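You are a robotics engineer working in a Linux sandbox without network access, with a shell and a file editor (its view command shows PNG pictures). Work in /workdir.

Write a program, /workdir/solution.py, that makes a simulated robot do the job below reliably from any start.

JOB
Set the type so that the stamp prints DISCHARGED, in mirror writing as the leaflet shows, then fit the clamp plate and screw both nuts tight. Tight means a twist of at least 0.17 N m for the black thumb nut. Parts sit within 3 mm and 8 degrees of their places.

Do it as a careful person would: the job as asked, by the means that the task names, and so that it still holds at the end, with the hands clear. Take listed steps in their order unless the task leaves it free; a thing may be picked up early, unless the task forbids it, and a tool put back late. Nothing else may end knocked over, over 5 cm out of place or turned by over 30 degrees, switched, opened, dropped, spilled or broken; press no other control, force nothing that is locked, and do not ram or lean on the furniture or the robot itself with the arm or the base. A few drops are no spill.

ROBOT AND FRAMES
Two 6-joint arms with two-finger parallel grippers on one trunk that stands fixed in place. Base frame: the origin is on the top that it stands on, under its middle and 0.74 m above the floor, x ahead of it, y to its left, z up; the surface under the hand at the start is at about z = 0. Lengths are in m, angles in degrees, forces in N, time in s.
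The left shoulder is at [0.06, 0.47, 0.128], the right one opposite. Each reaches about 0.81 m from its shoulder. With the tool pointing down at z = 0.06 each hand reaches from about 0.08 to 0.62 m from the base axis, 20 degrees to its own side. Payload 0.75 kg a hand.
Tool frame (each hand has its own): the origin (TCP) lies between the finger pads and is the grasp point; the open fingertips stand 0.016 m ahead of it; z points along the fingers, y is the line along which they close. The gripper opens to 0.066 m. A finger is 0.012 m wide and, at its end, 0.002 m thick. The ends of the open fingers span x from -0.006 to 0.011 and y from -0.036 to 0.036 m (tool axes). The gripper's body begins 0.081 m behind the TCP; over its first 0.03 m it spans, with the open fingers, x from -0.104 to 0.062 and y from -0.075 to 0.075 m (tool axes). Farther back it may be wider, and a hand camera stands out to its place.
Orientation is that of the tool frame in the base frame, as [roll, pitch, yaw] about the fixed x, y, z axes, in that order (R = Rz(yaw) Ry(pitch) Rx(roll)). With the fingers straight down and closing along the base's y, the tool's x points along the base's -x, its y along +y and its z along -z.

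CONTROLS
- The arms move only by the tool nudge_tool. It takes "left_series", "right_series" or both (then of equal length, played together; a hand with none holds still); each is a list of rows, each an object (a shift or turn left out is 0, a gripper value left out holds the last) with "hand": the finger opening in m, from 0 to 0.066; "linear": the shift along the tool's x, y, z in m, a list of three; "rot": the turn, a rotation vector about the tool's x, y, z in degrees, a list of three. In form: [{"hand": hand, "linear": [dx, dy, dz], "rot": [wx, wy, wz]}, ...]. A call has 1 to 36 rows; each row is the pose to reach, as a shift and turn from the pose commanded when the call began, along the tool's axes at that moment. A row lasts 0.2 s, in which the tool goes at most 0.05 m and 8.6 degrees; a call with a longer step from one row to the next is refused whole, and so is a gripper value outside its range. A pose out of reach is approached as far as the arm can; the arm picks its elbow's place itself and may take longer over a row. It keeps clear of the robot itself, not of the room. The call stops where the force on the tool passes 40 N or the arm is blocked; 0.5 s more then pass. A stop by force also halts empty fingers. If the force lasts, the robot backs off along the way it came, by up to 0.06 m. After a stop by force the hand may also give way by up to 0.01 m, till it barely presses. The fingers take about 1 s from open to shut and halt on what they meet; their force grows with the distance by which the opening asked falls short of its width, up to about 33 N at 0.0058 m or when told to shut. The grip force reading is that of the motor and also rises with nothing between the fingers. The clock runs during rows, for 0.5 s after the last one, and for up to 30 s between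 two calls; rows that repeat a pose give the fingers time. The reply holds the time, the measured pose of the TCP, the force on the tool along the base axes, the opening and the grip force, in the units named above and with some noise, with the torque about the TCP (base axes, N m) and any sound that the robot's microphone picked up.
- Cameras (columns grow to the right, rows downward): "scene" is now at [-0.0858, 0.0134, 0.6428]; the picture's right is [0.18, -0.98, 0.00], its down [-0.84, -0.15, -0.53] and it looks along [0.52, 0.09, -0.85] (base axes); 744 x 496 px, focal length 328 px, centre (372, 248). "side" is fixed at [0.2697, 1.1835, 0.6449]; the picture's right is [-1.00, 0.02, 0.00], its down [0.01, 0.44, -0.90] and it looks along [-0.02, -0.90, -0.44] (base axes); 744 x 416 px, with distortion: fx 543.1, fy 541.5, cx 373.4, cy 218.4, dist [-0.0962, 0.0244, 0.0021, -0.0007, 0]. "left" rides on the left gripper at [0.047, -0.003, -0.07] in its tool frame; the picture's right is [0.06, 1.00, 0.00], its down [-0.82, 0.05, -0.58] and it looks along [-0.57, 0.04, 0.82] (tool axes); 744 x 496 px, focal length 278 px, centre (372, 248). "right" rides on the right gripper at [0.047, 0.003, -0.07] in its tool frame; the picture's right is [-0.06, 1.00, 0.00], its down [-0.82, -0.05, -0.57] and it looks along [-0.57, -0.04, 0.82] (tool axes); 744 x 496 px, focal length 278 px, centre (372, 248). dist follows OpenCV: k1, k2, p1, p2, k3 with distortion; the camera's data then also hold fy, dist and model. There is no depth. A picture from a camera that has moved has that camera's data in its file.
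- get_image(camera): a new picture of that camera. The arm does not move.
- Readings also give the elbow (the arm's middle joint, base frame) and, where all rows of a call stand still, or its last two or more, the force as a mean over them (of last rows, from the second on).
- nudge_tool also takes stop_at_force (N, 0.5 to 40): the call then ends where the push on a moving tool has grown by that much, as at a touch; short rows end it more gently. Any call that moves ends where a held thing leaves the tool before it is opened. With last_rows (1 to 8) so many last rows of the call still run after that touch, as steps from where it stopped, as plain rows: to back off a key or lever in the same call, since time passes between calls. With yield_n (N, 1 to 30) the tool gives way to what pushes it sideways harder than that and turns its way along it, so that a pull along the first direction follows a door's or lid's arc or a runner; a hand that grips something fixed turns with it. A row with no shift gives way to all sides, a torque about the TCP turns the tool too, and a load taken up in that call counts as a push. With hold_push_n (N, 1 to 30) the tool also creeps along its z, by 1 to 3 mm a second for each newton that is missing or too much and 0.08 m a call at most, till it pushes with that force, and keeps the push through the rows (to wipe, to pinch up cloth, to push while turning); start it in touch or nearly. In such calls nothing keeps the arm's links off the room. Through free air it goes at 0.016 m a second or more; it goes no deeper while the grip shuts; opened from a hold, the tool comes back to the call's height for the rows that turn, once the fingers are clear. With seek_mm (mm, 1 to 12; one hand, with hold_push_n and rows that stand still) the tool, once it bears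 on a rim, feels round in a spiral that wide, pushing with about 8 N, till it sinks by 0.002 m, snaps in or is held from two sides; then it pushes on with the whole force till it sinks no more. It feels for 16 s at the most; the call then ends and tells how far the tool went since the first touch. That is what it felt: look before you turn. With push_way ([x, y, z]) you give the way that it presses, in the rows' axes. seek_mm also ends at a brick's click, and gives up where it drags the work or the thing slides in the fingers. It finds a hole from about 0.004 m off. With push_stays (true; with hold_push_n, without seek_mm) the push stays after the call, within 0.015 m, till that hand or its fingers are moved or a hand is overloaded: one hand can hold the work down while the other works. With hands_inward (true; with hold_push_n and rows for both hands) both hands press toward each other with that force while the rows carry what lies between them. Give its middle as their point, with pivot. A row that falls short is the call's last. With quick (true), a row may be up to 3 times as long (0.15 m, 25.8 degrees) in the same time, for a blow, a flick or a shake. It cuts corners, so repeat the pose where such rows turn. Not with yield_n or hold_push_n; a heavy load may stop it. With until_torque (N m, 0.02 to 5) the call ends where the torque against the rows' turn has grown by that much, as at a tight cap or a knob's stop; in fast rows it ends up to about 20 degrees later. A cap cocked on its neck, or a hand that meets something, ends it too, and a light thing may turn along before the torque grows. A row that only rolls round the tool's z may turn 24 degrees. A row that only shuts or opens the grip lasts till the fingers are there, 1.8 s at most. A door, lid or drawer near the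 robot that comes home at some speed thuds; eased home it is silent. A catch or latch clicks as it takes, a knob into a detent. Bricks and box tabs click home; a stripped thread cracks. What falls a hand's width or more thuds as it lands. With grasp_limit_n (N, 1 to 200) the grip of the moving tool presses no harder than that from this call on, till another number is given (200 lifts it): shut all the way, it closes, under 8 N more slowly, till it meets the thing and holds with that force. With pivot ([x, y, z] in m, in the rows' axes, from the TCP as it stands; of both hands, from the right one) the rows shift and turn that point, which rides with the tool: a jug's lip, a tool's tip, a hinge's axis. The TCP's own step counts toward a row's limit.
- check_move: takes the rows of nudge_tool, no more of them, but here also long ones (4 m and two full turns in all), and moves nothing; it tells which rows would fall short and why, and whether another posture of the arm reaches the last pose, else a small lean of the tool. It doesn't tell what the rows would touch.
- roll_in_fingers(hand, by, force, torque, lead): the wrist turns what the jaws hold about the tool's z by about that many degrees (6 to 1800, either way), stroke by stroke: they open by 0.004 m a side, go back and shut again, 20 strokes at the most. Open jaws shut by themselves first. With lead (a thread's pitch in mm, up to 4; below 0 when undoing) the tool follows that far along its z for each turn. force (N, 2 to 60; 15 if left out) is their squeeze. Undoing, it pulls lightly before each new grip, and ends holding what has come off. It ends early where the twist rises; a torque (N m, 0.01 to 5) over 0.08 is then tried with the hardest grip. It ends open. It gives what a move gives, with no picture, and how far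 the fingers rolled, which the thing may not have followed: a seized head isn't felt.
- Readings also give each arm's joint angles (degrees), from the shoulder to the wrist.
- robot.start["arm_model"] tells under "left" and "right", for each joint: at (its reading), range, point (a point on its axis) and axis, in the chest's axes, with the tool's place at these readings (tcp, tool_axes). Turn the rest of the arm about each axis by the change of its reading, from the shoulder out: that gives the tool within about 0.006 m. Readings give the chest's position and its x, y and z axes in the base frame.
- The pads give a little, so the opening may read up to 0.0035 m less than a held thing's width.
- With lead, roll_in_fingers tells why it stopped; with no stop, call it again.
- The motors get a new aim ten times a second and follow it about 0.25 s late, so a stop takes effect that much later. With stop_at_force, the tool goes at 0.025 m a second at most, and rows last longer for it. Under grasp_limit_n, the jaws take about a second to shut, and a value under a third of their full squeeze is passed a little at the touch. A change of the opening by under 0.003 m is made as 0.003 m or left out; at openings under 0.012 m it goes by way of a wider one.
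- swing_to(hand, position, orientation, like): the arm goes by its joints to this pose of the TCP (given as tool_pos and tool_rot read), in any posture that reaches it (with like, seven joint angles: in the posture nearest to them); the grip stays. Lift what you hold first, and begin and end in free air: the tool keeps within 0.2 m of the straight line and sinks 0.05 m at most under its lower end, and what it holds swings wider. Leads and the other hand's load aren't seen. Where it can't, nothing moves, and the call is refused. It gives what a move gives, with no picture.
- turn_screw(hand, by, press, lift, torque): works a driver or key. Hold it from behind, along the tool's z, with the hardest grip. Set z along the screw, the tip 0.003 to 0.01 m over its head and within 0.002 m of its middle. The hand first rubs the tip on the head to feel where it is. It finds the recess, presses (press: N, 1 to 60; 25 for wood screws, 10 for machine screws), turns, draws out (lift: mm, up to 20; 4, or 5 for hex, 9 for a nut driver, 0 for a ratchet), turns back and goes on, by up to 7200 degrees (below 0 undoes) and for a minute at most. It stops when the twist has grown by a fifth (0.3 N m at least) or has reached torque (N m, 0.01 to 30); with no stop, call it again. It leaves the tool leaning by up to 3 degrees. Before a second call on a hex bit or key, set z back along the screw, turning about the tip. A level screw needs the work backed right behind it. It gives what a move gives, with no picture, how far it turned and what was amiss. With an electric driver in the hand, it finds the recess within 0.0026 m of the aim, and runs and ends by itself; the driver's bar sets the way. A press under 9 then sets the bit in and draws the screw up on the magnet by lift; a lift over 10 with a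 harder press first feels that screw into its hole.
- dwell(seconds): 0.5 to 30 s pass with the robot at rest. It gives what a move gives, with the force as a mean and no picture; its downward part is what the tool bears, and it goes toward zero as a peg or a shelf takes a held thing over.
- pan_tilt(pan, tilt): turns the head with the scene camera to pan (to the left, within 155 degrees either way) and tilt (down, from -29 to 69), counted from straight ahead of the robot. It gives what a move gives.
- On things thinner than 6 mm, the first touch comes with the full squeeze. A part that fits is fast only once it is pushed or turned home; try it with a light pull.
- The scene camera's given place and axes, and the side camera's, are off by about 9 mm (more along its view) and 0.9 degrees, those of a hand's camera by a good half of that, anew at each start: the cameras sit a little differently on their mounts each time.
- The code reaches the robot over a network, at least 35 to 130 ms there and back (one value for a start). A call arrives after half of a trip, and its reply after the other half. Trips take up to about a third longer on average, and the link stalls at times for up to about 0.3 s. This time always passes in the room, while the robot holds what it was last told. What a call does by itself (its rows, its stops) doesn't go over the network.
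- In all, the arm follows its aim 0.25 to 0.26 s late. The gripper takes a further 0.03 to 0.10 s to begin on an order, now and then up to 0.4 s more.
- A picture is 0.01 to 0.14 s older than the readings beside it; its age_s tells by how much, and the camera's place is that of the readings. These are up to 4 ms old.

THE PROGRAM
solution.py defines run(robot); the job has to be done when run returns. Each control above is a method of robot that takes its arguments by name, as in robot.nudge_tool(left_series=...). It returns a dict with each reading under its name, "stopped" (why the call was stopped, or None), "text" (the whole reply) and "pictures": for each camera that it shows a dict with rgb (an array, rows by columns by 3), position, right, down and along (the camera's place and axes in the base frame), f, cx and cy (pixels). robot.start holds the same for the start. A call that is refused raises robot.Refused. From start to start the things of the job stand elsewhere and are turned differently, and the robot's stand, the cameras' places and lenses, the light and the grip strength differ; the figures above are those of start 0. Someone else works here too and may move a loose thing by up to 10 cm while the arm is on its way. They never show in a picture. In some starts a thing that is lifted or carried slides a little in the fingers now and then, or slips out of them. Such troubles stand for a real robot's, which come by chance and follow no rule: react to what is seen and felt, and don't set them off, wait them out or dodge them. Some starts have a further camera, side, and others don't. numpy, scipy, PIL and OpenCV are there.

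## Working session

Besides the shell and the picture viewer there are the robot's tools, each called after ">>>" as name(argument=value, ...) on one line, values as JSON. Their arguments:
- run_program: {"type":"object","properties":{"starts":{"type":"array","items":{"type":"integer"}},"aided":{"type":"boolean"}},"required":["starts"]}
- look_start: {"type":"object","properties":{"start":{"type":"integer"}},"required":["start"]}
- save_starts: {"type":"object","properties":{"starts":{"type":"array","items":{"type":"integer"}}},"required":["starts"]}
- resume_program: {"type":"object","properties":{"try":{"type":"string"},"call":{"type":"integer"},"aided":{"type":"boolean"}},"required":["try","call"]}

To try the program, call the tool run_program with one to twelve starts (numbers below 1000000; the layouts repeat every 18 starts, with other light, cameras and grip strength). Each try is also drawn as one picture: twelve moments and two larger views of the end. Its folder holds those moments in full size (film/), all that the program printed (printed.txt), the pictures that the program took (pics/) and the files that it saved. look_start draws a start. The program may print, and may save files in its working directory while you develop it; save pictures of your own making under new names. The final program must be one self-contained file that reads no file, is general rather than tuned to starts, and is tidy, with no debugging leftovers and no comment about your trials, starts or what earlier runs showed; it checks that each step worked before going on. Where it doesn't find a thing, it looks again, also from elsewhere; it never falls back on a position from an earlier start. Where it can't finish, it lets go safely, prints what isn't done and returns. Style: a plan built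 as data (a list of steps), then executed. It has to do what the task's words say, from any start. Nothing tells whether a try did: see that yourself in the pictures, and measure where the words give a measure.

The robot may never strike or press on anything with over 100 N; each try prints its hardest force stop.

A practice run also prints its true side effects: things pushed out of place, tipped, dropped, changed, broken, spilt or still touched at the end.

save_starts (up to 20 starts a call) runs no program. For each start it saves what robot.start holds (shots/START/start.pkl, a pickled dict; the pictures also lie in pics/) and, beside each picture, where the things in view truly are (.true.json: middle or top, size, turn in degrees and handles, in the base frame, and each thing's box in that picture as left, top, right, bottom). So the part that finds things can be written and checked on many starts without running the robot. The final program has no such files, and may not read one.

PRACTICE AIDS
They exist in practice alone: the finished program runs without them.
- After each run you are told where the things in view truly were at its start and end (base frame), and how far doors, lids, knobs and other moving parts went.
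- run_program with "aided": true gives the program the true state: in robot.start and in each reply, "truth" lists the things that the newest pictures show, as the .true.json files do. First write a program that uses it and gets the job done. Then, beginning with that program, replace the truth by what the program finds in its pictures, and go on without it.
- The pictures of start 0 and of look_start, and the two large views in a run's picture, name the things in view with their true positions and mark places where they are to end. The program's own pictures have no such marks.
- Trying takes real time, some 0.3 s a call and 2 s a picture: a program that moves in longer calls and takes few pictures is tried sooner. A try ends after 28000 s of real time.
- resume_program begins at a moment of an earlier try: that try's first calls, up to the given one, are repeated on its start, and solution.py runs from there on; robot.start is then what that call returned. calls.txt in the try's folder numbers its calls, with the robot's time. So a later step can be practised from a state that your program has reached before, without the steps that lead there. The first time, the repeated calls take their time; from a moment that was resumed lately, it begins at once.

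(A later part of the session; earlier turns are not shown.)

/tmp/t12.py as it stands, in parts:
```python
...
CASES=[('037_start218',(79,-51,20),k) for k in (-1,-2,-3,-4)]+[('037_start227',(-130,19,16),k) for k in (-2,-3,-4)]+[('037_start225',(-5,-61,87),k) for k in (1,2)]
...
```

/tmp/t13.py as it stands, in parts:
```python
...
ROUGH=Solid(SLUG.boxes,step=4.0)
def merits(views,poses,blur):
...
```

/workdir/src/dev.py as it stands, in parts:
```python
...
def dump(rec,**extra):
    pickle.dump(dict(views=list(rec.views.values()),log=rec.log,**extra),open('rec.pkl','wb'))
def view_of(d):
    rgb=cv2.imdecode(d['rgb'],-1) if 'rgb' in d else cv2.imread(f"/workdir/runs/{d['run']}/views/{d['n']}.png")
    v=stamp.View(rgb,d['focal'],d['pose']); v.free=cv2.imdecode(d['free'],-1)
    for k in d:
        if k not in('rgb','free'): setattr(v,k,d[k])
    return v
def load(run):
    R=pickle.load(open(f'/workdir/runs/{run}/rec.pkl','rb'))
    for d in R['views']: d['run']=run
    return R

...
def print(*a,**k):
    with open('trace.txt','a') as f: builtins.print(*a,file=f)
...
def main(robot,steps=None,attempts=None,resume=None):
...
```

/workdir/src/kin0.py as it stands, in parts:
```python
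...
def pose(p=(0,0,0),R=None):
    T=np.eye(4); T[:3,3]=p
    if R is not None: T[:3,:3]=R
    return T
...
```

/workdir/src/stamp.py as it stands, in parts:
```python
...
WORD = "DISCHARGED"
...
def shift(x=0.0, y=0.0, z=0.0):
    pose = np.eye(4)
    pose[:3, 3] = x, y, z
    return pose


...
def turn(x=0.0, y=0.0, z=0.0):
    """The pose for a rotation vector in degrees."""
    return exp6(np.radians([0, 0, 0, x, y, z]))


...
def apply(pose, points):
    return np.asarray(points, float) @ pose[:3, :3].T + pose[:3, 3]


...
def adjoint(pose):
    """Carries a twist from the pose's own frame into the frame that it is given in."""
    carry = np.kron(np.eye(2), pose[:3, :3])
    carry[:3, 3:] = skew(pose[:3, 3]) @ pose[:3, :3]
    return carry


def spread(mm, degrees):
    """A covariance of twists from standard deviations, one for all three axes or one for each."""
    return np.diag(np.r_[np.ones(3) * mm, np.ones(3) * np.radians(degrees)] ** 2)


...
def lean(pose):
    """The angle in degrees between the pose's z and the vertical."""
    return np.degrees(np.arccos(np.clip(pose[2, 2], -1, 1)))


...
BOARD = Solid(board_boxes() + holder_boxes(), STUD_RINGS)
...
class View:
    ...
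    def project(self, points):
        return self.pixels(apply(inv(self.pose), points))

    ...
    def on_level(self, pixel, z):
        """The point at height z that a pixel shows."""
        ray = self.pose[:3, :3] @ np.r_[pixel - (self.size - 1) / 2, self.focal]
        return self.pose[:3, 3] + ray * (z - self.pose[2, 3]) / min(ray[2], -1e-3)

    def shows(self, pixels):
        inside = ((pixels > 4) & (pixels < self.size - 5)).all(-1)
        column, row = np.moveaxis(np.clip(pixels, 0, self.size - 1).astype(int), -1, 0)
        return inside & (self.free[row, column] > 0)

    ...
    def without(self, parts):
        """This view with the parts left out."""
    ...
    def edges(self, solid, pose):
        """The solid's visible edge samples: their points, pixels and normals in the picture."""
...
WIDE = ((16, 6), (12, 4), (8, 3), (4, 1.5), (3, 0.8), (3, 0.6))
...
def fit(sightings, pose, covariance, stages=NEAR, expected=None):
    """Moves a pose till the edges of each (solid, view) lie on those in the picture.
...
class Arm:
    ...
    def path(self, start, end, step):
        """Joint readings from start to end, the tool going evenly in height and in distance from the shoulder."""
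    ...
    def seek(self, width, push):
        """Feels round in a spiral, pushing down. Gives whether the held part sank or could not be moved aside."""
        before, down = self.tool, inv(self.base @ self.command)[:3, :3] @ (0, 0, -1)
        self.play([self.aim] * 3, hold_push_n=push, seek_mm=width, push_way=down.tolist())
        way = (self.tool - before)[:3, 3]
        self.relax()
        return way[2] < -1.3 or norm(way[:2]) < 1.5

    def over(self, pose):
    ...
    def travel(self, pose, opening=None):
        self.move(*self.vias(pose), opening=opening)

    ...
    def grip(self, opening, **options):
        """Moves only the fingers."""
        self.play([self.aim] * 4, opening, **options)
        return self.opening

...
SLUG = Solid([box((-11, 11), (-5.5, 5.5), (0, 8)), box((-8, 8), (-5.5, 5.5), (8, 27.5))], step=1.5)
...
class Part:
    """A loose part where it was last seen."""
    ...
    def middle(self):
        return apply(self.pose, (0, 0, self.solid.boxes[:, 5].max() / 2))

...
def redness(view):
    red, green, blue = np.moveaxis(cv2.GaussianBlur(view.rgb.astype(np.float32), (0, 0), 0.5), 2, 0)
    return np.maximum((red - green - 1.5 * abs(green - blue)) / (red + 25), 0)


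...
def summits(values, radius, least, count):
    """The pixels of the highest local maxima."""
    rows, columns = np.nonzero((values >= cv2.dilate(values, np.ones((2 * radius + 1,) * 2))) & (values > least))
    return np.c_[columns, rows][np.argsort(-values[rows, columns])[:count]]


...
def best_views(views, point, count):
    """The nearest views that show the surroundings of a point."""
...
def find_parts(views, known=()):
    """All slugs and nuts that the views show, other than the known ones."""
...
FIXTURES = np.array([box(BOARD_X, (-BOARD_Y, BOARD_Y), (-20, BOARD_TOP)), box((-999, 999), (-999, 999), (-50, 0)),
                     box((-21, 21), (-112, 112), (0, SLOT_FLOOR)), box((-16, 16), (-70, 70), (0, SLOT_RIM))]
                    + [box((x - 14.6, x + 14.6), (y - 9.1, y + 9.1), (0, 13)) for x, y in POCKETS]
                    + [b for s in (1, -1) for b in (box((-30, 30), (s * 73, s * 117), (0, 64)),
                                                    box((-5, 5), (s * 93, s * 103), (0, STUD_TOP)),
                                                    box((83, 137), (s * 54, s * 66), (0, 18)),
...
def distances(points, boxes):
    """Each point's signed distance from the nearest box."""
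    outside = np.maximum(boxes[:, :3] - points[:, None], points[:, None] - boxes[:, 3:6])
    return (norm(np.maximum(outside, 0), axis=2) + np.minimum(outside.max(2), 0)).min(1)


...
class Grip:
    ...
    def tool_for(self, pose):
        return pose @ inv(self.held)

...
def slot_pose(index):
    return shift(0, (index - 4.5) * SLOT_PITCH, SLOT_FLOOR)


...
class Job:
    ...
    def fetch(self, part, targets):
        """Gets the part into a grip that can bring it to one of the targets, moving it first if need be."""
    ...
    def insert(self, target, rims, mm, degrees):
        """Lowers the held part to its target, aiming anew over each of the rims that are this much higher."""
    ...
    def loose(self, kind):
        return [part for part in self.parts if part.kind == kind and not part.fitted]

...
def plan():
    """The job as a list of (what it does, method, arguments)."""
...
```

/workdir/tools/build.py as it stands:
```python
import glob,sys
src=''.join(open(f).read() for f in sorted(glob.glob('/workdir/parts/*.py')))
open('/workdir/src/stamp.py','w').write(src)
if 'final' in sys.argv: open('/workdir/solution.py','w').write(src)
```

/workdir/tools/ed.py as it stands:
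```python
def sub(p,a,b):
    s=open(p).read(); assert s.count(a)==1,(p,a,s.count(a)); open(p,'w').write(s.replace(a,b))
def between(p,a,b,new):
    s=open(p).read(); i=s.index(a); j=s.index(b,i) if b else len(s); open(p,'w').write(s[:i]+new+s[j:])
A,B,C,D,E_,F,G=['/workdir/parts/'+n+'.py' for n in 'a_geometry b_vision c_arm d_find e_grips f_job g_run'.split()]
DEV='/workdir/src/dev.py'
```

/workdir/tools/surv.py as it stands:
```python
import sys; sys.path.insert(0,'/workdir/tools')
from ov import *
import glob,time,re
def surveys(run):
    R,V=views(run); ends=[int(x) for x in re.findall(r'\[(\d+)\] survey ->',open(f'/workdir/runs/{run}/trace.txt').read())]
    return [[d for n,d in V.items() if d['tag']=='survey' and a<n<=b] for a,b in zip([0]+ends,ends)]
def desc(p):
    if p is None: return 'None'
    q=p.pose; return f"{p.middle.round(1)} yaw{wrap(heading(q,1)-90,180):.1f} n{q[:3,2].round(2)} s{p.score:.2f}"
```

```bash
cd /workdir; grep -h "seek ->" runs/02[89]*/trace.txt runs/03[0-6]*/trace.txt | cut -c1-130 | head -40; for r in 033_start202 033_start204; do echo $r; awk '/\] start_nut -1/{p=1} p{print} /start_nut -> /{if(p)exit}' runs/$r/trace.txt | tail -32 | grep -v "still_held\|see_holder" | cut -c1-130; done
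```

```text
[85] seek -> True [  0.3 -61.1 103.3] []
[334] seek -> True [  0.2  20.2 106.7] []
[407] seek -> True [  0.   60.8 105.4] []
 [462] seek -> True [ 0.1 -2.3 93.8] []
[252] seek -> True [  0.2 -34.2 105.9] []
[139] seek -> True [  0.  -34.1 104.1] []
 [434] seek -> True [-0.3 -4.7 92.4] []
[279] seek -> True [ -0.1   7.3 104.9] []
[244] seek -> True [  0.7  10.5 118. ] []
 [784] seek -> True [-0.1 -4.6 93.4] []
 [1122] seek -> True [ -0.5  99.  110.8] []
 [1065] seek -> True [ -0.1 -97.7 111. ] []
 [1181] seek -> True [  0.9  97.  111.8] []
 [709] seek -> True [-0.4 -5.4 90.7] []
 [913] seek -> True [ -1.3 -99.6 112.4] []
 [1008] seek -> True [ -0.   97.  111.2] []
[129] seek -> True [  0.6 -47.8 103.7] []
[415] seek -> True [ -0.1  58.  105.7] []
 [789] seek -> True [ -0.6 -98.4 111.1] []
033_start202
  [1030] take -> [ 10.1   0.   16.2 -92.5 -93.   50.3] s0.68
  [1030] put_down P[ -10. -210.   10.]h90l0
    [1036] lower -> 2.6  F[-1.5 -1.5  5. ] err[-0.4  0.9  2.6]
    [1037] lower -> 4.1  F[-1.9 -1.7  5.9] err[0.4 1.  4.1]
   [1037] touch -> 0.6
   [1041] see_resting -> <nut None [  -9.6 -208.    16.3] hd90 ln0 s0.41><view n1041 s0.67>
  [1042] allows -> True
  [1043] allows -> True
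  [1043] take <grip right ax0 op34.0 <nut None [  -9.6 -208.    16.3] hd90 ln0 s0.41> held [   0.    -0.    18.7 -127.2 -127.2    
   [1046] see_resting -> <nut None [  -9.7 -208.2   16.5] hd90 ln0 s0.67><view n1046 s0.74>
   [1048] see_resting -> <nut None [  -9.9 -208.    16.8] hd90 ln0 s0.61><view n1048 s0.75>
   [1048] settle -> True [ 0.1 -0.5  0.3  0.3 -0.1 -0.1]
   [1049] lower -> 0.4  F[-1.1  0.1  0.1] err[-0.5  1.6  0.4]
   [1050] settle -> True [ 0.9 -1.3 -0.2  0.6  0.4  0. ]
  [1053] take -> [ -0.9   0.1  19.3 126.5 126.5  -0.1] s0.43
 [1053] fetch -> P[  0. -98.  95.]h120l0 cpu4
 [1060] settle -> True [-0.   0.4 -0.3  0.  -0.  -0.1]
  [1061] lower -> 0.7  F[-1.  -1.3  2.4] err[-0.1  0.4  0.7]
  [1062] lower -> 2.2  F[0.4 3.  5. ] err[-0.1  0.3  2.2]
  [1063] lower -> 3.7  F[-1.2 -1.7  8.5] err[0.  0.4 3.7]
 [1063] touch -> -1.3
 [1065] seek -> True [ -0.1 -97.7 111. ] []
  [1066] lower -> 1.6  F[1.  1.1 5.1] err[-0.1 -0.   1.6]
  [1067] lower -> 3.1  F[-0.9  0.   8.5] err[ 0.  -0.   3.1]
 [1067] touch -> -0.4
 [1068] twist -> 150 None j7 149.4 Mz0.01 F[ 0.4 -0.9  4.1] [  0.1 -97.1 110.5] w23.2
[1070] start_nut -> ok cpu4
033_start204
   [852] lower -> 2.0  F[ 0.  -1.9  6.5] err[0.3 0.9 2. ]
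  [852] touch -> -0.0
  [856] see_resting -> <nut None [-87.8 -87.8  16.3] hd-0 ln0 s0.59><view n856 s0.69>
 [888] survey -> 
    <slug T [-55.3 180.1  24.3] hd-1 ln0 s1.06>
    <slug N [  45.  -180.    23.9] hd-1 ln0 s0.93>
    <nut None [-87.6 -87.7  16.5] hd0 ln0 s0.76>
    <nut None [-62.  145.1  16.5] hd0 ln0 s0.74> cpu17
== [888] start the right nut t=1540
[888] start_nut -1
 [888] fetch <nut None [-87.6 -87.7  16.5] hd0 ln0 s0.76> [P[  0. -98.  95.]h0l0 P[  0. -98.  95.]h20l0 P[  0. -98.  95.]h40l0 P[ 
  [890] allows -> True
  [891] allows -> True
  [891] take <grip right ax0 op34.0 <nut None [-87.6 -87.7  16.5] hd0 ln0 s0.76> held [   0.     0.    18.7    0.  -179.8    0.1]>
   [894] see_resting -> <nut None [-87.9 -87.5  16.7] hd0 ln0 s0.64><view n894 s0.70>
   [896] see_resting -> <nut None [-88.1 -87.8  16.9] hd0 ln0 s0.57><view n896 s0.63>
   [897] settle -> True [-0.1  0.2  0.6 -0.1 -0.6 -0.2]
   [898] lower -> 0.2  F[-0.8  0.5  0.9] err[-1.3  1.2  0.2]
   [899] settle -> True [ 0.8  0.4  0.1  0.1  0.  -0.2]
  [902] take -> [   0.1    0.    18.7   -0.  -179.8    0.3] s0.42
 [902] fetch -> P[  0. -98.  95.]h40l0
 [910] settle -> True [-0.1  0.4  0.6  0.3  0.1  0. ]
  [911] lower -> 3.5 STOP F[ 0.3 -0.7  4.6] err[0.  0.2 3.5]
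 [911] touch -> 1.5
 [913] seek -> True [ -1.3 -99.6 112.4] []
  [914] lower -> 2.6 STOP F[-0.2  2.  -1.3] err[-0.  -0.1  2.6]
 [914] touch -> 0.6
 [915] twist -> 150 None j7 149.5 Mz0.04 F[ 3.   6.3 -4.1] [ -0.7 -97.5 112.2] w22.9
[917] start_nut -> ok
```

```bash
cd /workdir; python - <<'E'
import sys; sys.path.insert(0,'tools')
from ed import *
sub(C,'''        """Feels round in a spiral, pushing down. Gives whether the held part sank or could not be moved aside."""''',
'''        """Feels round in a spiral, pushing down. Gives whether the held part sank nearby or could not be moved."""''')
sub(C,'''        return way[2] < -1.3 or norm(way[:2]) < 1.5
''','''        return norm(way[:2]) < (width + 1.5 if way[2] < -1.3 else 1.5)
''')
E
python tools/build.py
cat > /tmp/t21.py <<'E'
import sys; sys.path[:0]=['/workdir/tools','/tmp']
from t12 import *
def red_spots(views):
    maps=[cv2.GaussianBlur(np.minimum(cv2.morphologyEx(redness(v),cv2.MORPH_TOPHAT,np.ones((15,15))),0.3)*np.pad(v.free[1:-1,1:-1],1),(0,0),2.5) for v in views]
    spots=[]
    for view,red in zip(views,maps):
        for pixel in summits(red,12,0.02,40):
            ray=np.array([view.on_level(pixel,z) for z in range(2,112,2)])
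            seen=[]
            for v,m in zip(views,maps):
                px=np.clip(v.project(ray)+.5,0,v.size-1).astype(int); seen.append(np.minimum(m[px[:,1],px[:,0]],0.08))
            tot=np.sum(seen,0)-np.max(seen,0)
            ok=(ray[:,0]<160+0.68*ray[:,2])|(abs(ray[:,1])>213)
            tot*=ok&(abs(ray[:,0])<300)&(abs(ray[:,1])<550)
            spots.append((tot.max(),ray[tot.argmax()]))
    spots.sort(key=lambda s:-s[0]); out=[]
    for s,p in spots:
        if s>0.02 and all(norm(p-q)>14 for _,q in out): out.append((s,p))
    return out
if __name__=='__main__':
  K={}
  for run,p,k in CASES:
    S=surveys(run); vs=[view_of(d) for d in S[k]]; known=[q for q in find_parts(vs) if norm(q.middle[:2]-p[:2])>15]; K[run,k]=[(q.kind,q.pose,q.letter) for q in known]
    vs=[v.without(known) for v in vs]; t0=time.process_time()
    R=red_spots(vs)
    print(run,k,len(known),f'{time.process_time()-t0:.1f}s',len(R),' '.join(f"{'*' if norm(q-p)<22 else ''}{s:.2f}{q.round().astype(int).tolist()}" for s,q in R[:6]),flush=True)
  import pickle; pickle.dump(K,open('/tmp/known.pkl','wb'))
E
OMP_NUM_THREADS=1 python /tmp/t21.py
```

```text
037_start218 -1 13 0.5s 214 0.47[-67, 419, 42] 0.46[-66, 429, 60] 0.46[17, -67, 24] 0.45[-62, 434, 76] *0.44[81, -63, 22] 0.42[-38, -449, 2]
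037_start218 -2 12 0.5s 182 0.54[-71, 416, 36] 0.48[-74, -380, 12] 0.48[-78, -402, 4] 0.47[5, -46, 102] 0.45[17, 111, 68] 0.44[-16, 92, 50]
037_start218 -3 12 0.4s 172 0.54[-69, 421, 40] 0.52[-65, 425, 54] 0.47[-82, 506, 14] 0.47[-79, 419, 26] 0.46[-58, 355, 58] *0.45[80, -65, 22]
037_start218 -4 12 0.5s 223 0.45[-66, 425, 54] 0.45[16, -76, 18] 0.42[-65, 431, 74] *0.41[79, -66, 22] 0.41[-78, 413, 30] 0.40[-63, 417, 42]
037_start227 -2 12 0.5s 192 0.54[-89, 463, 42] 0.53[-15, -82, 48] 0.51[-95, 454, 30] 0.48[-67, 469, 74] 0.48[-110, 450, 20] 0.48[-111, 398, 4]
037_start227 -3 12 0.6s 215 *0.63[-132, 22, 2] 0.49[-272, 444, 6] 0.48[-156, 392, 4] 0.48[-235, 442, 4] 0.48[-115, 397, 4] 0.47[-110, 449, 20]
037_start227 -4 11 0.6s 233 *0.55[-134, 17, 2] 0.55[-115, 455, 18] 0.54[-127, 394, 4] 0.54[-116, 441, 24] 0.53[-139, 404, 2] 0.51[-159, 395, 4]
037_start225 1 13 0.4s 184 0.56[-83, 416, 24] 0.54[-69, 420, 38] *0.51[-19, -59, 98] 0.51[-72, 458, 34] 0.49[-10, -111, 66] 0.48[-69, 403, 36]
037_start225 2 12 0.5s 178 0.48[-46, -86, 40] 0.45[-135, 358, 2] 0.43[-136, 336, 8] 0.43[-92, 414, 20] 0.43[-77, -398, 6] 0.43[-155, 342, 6]
```

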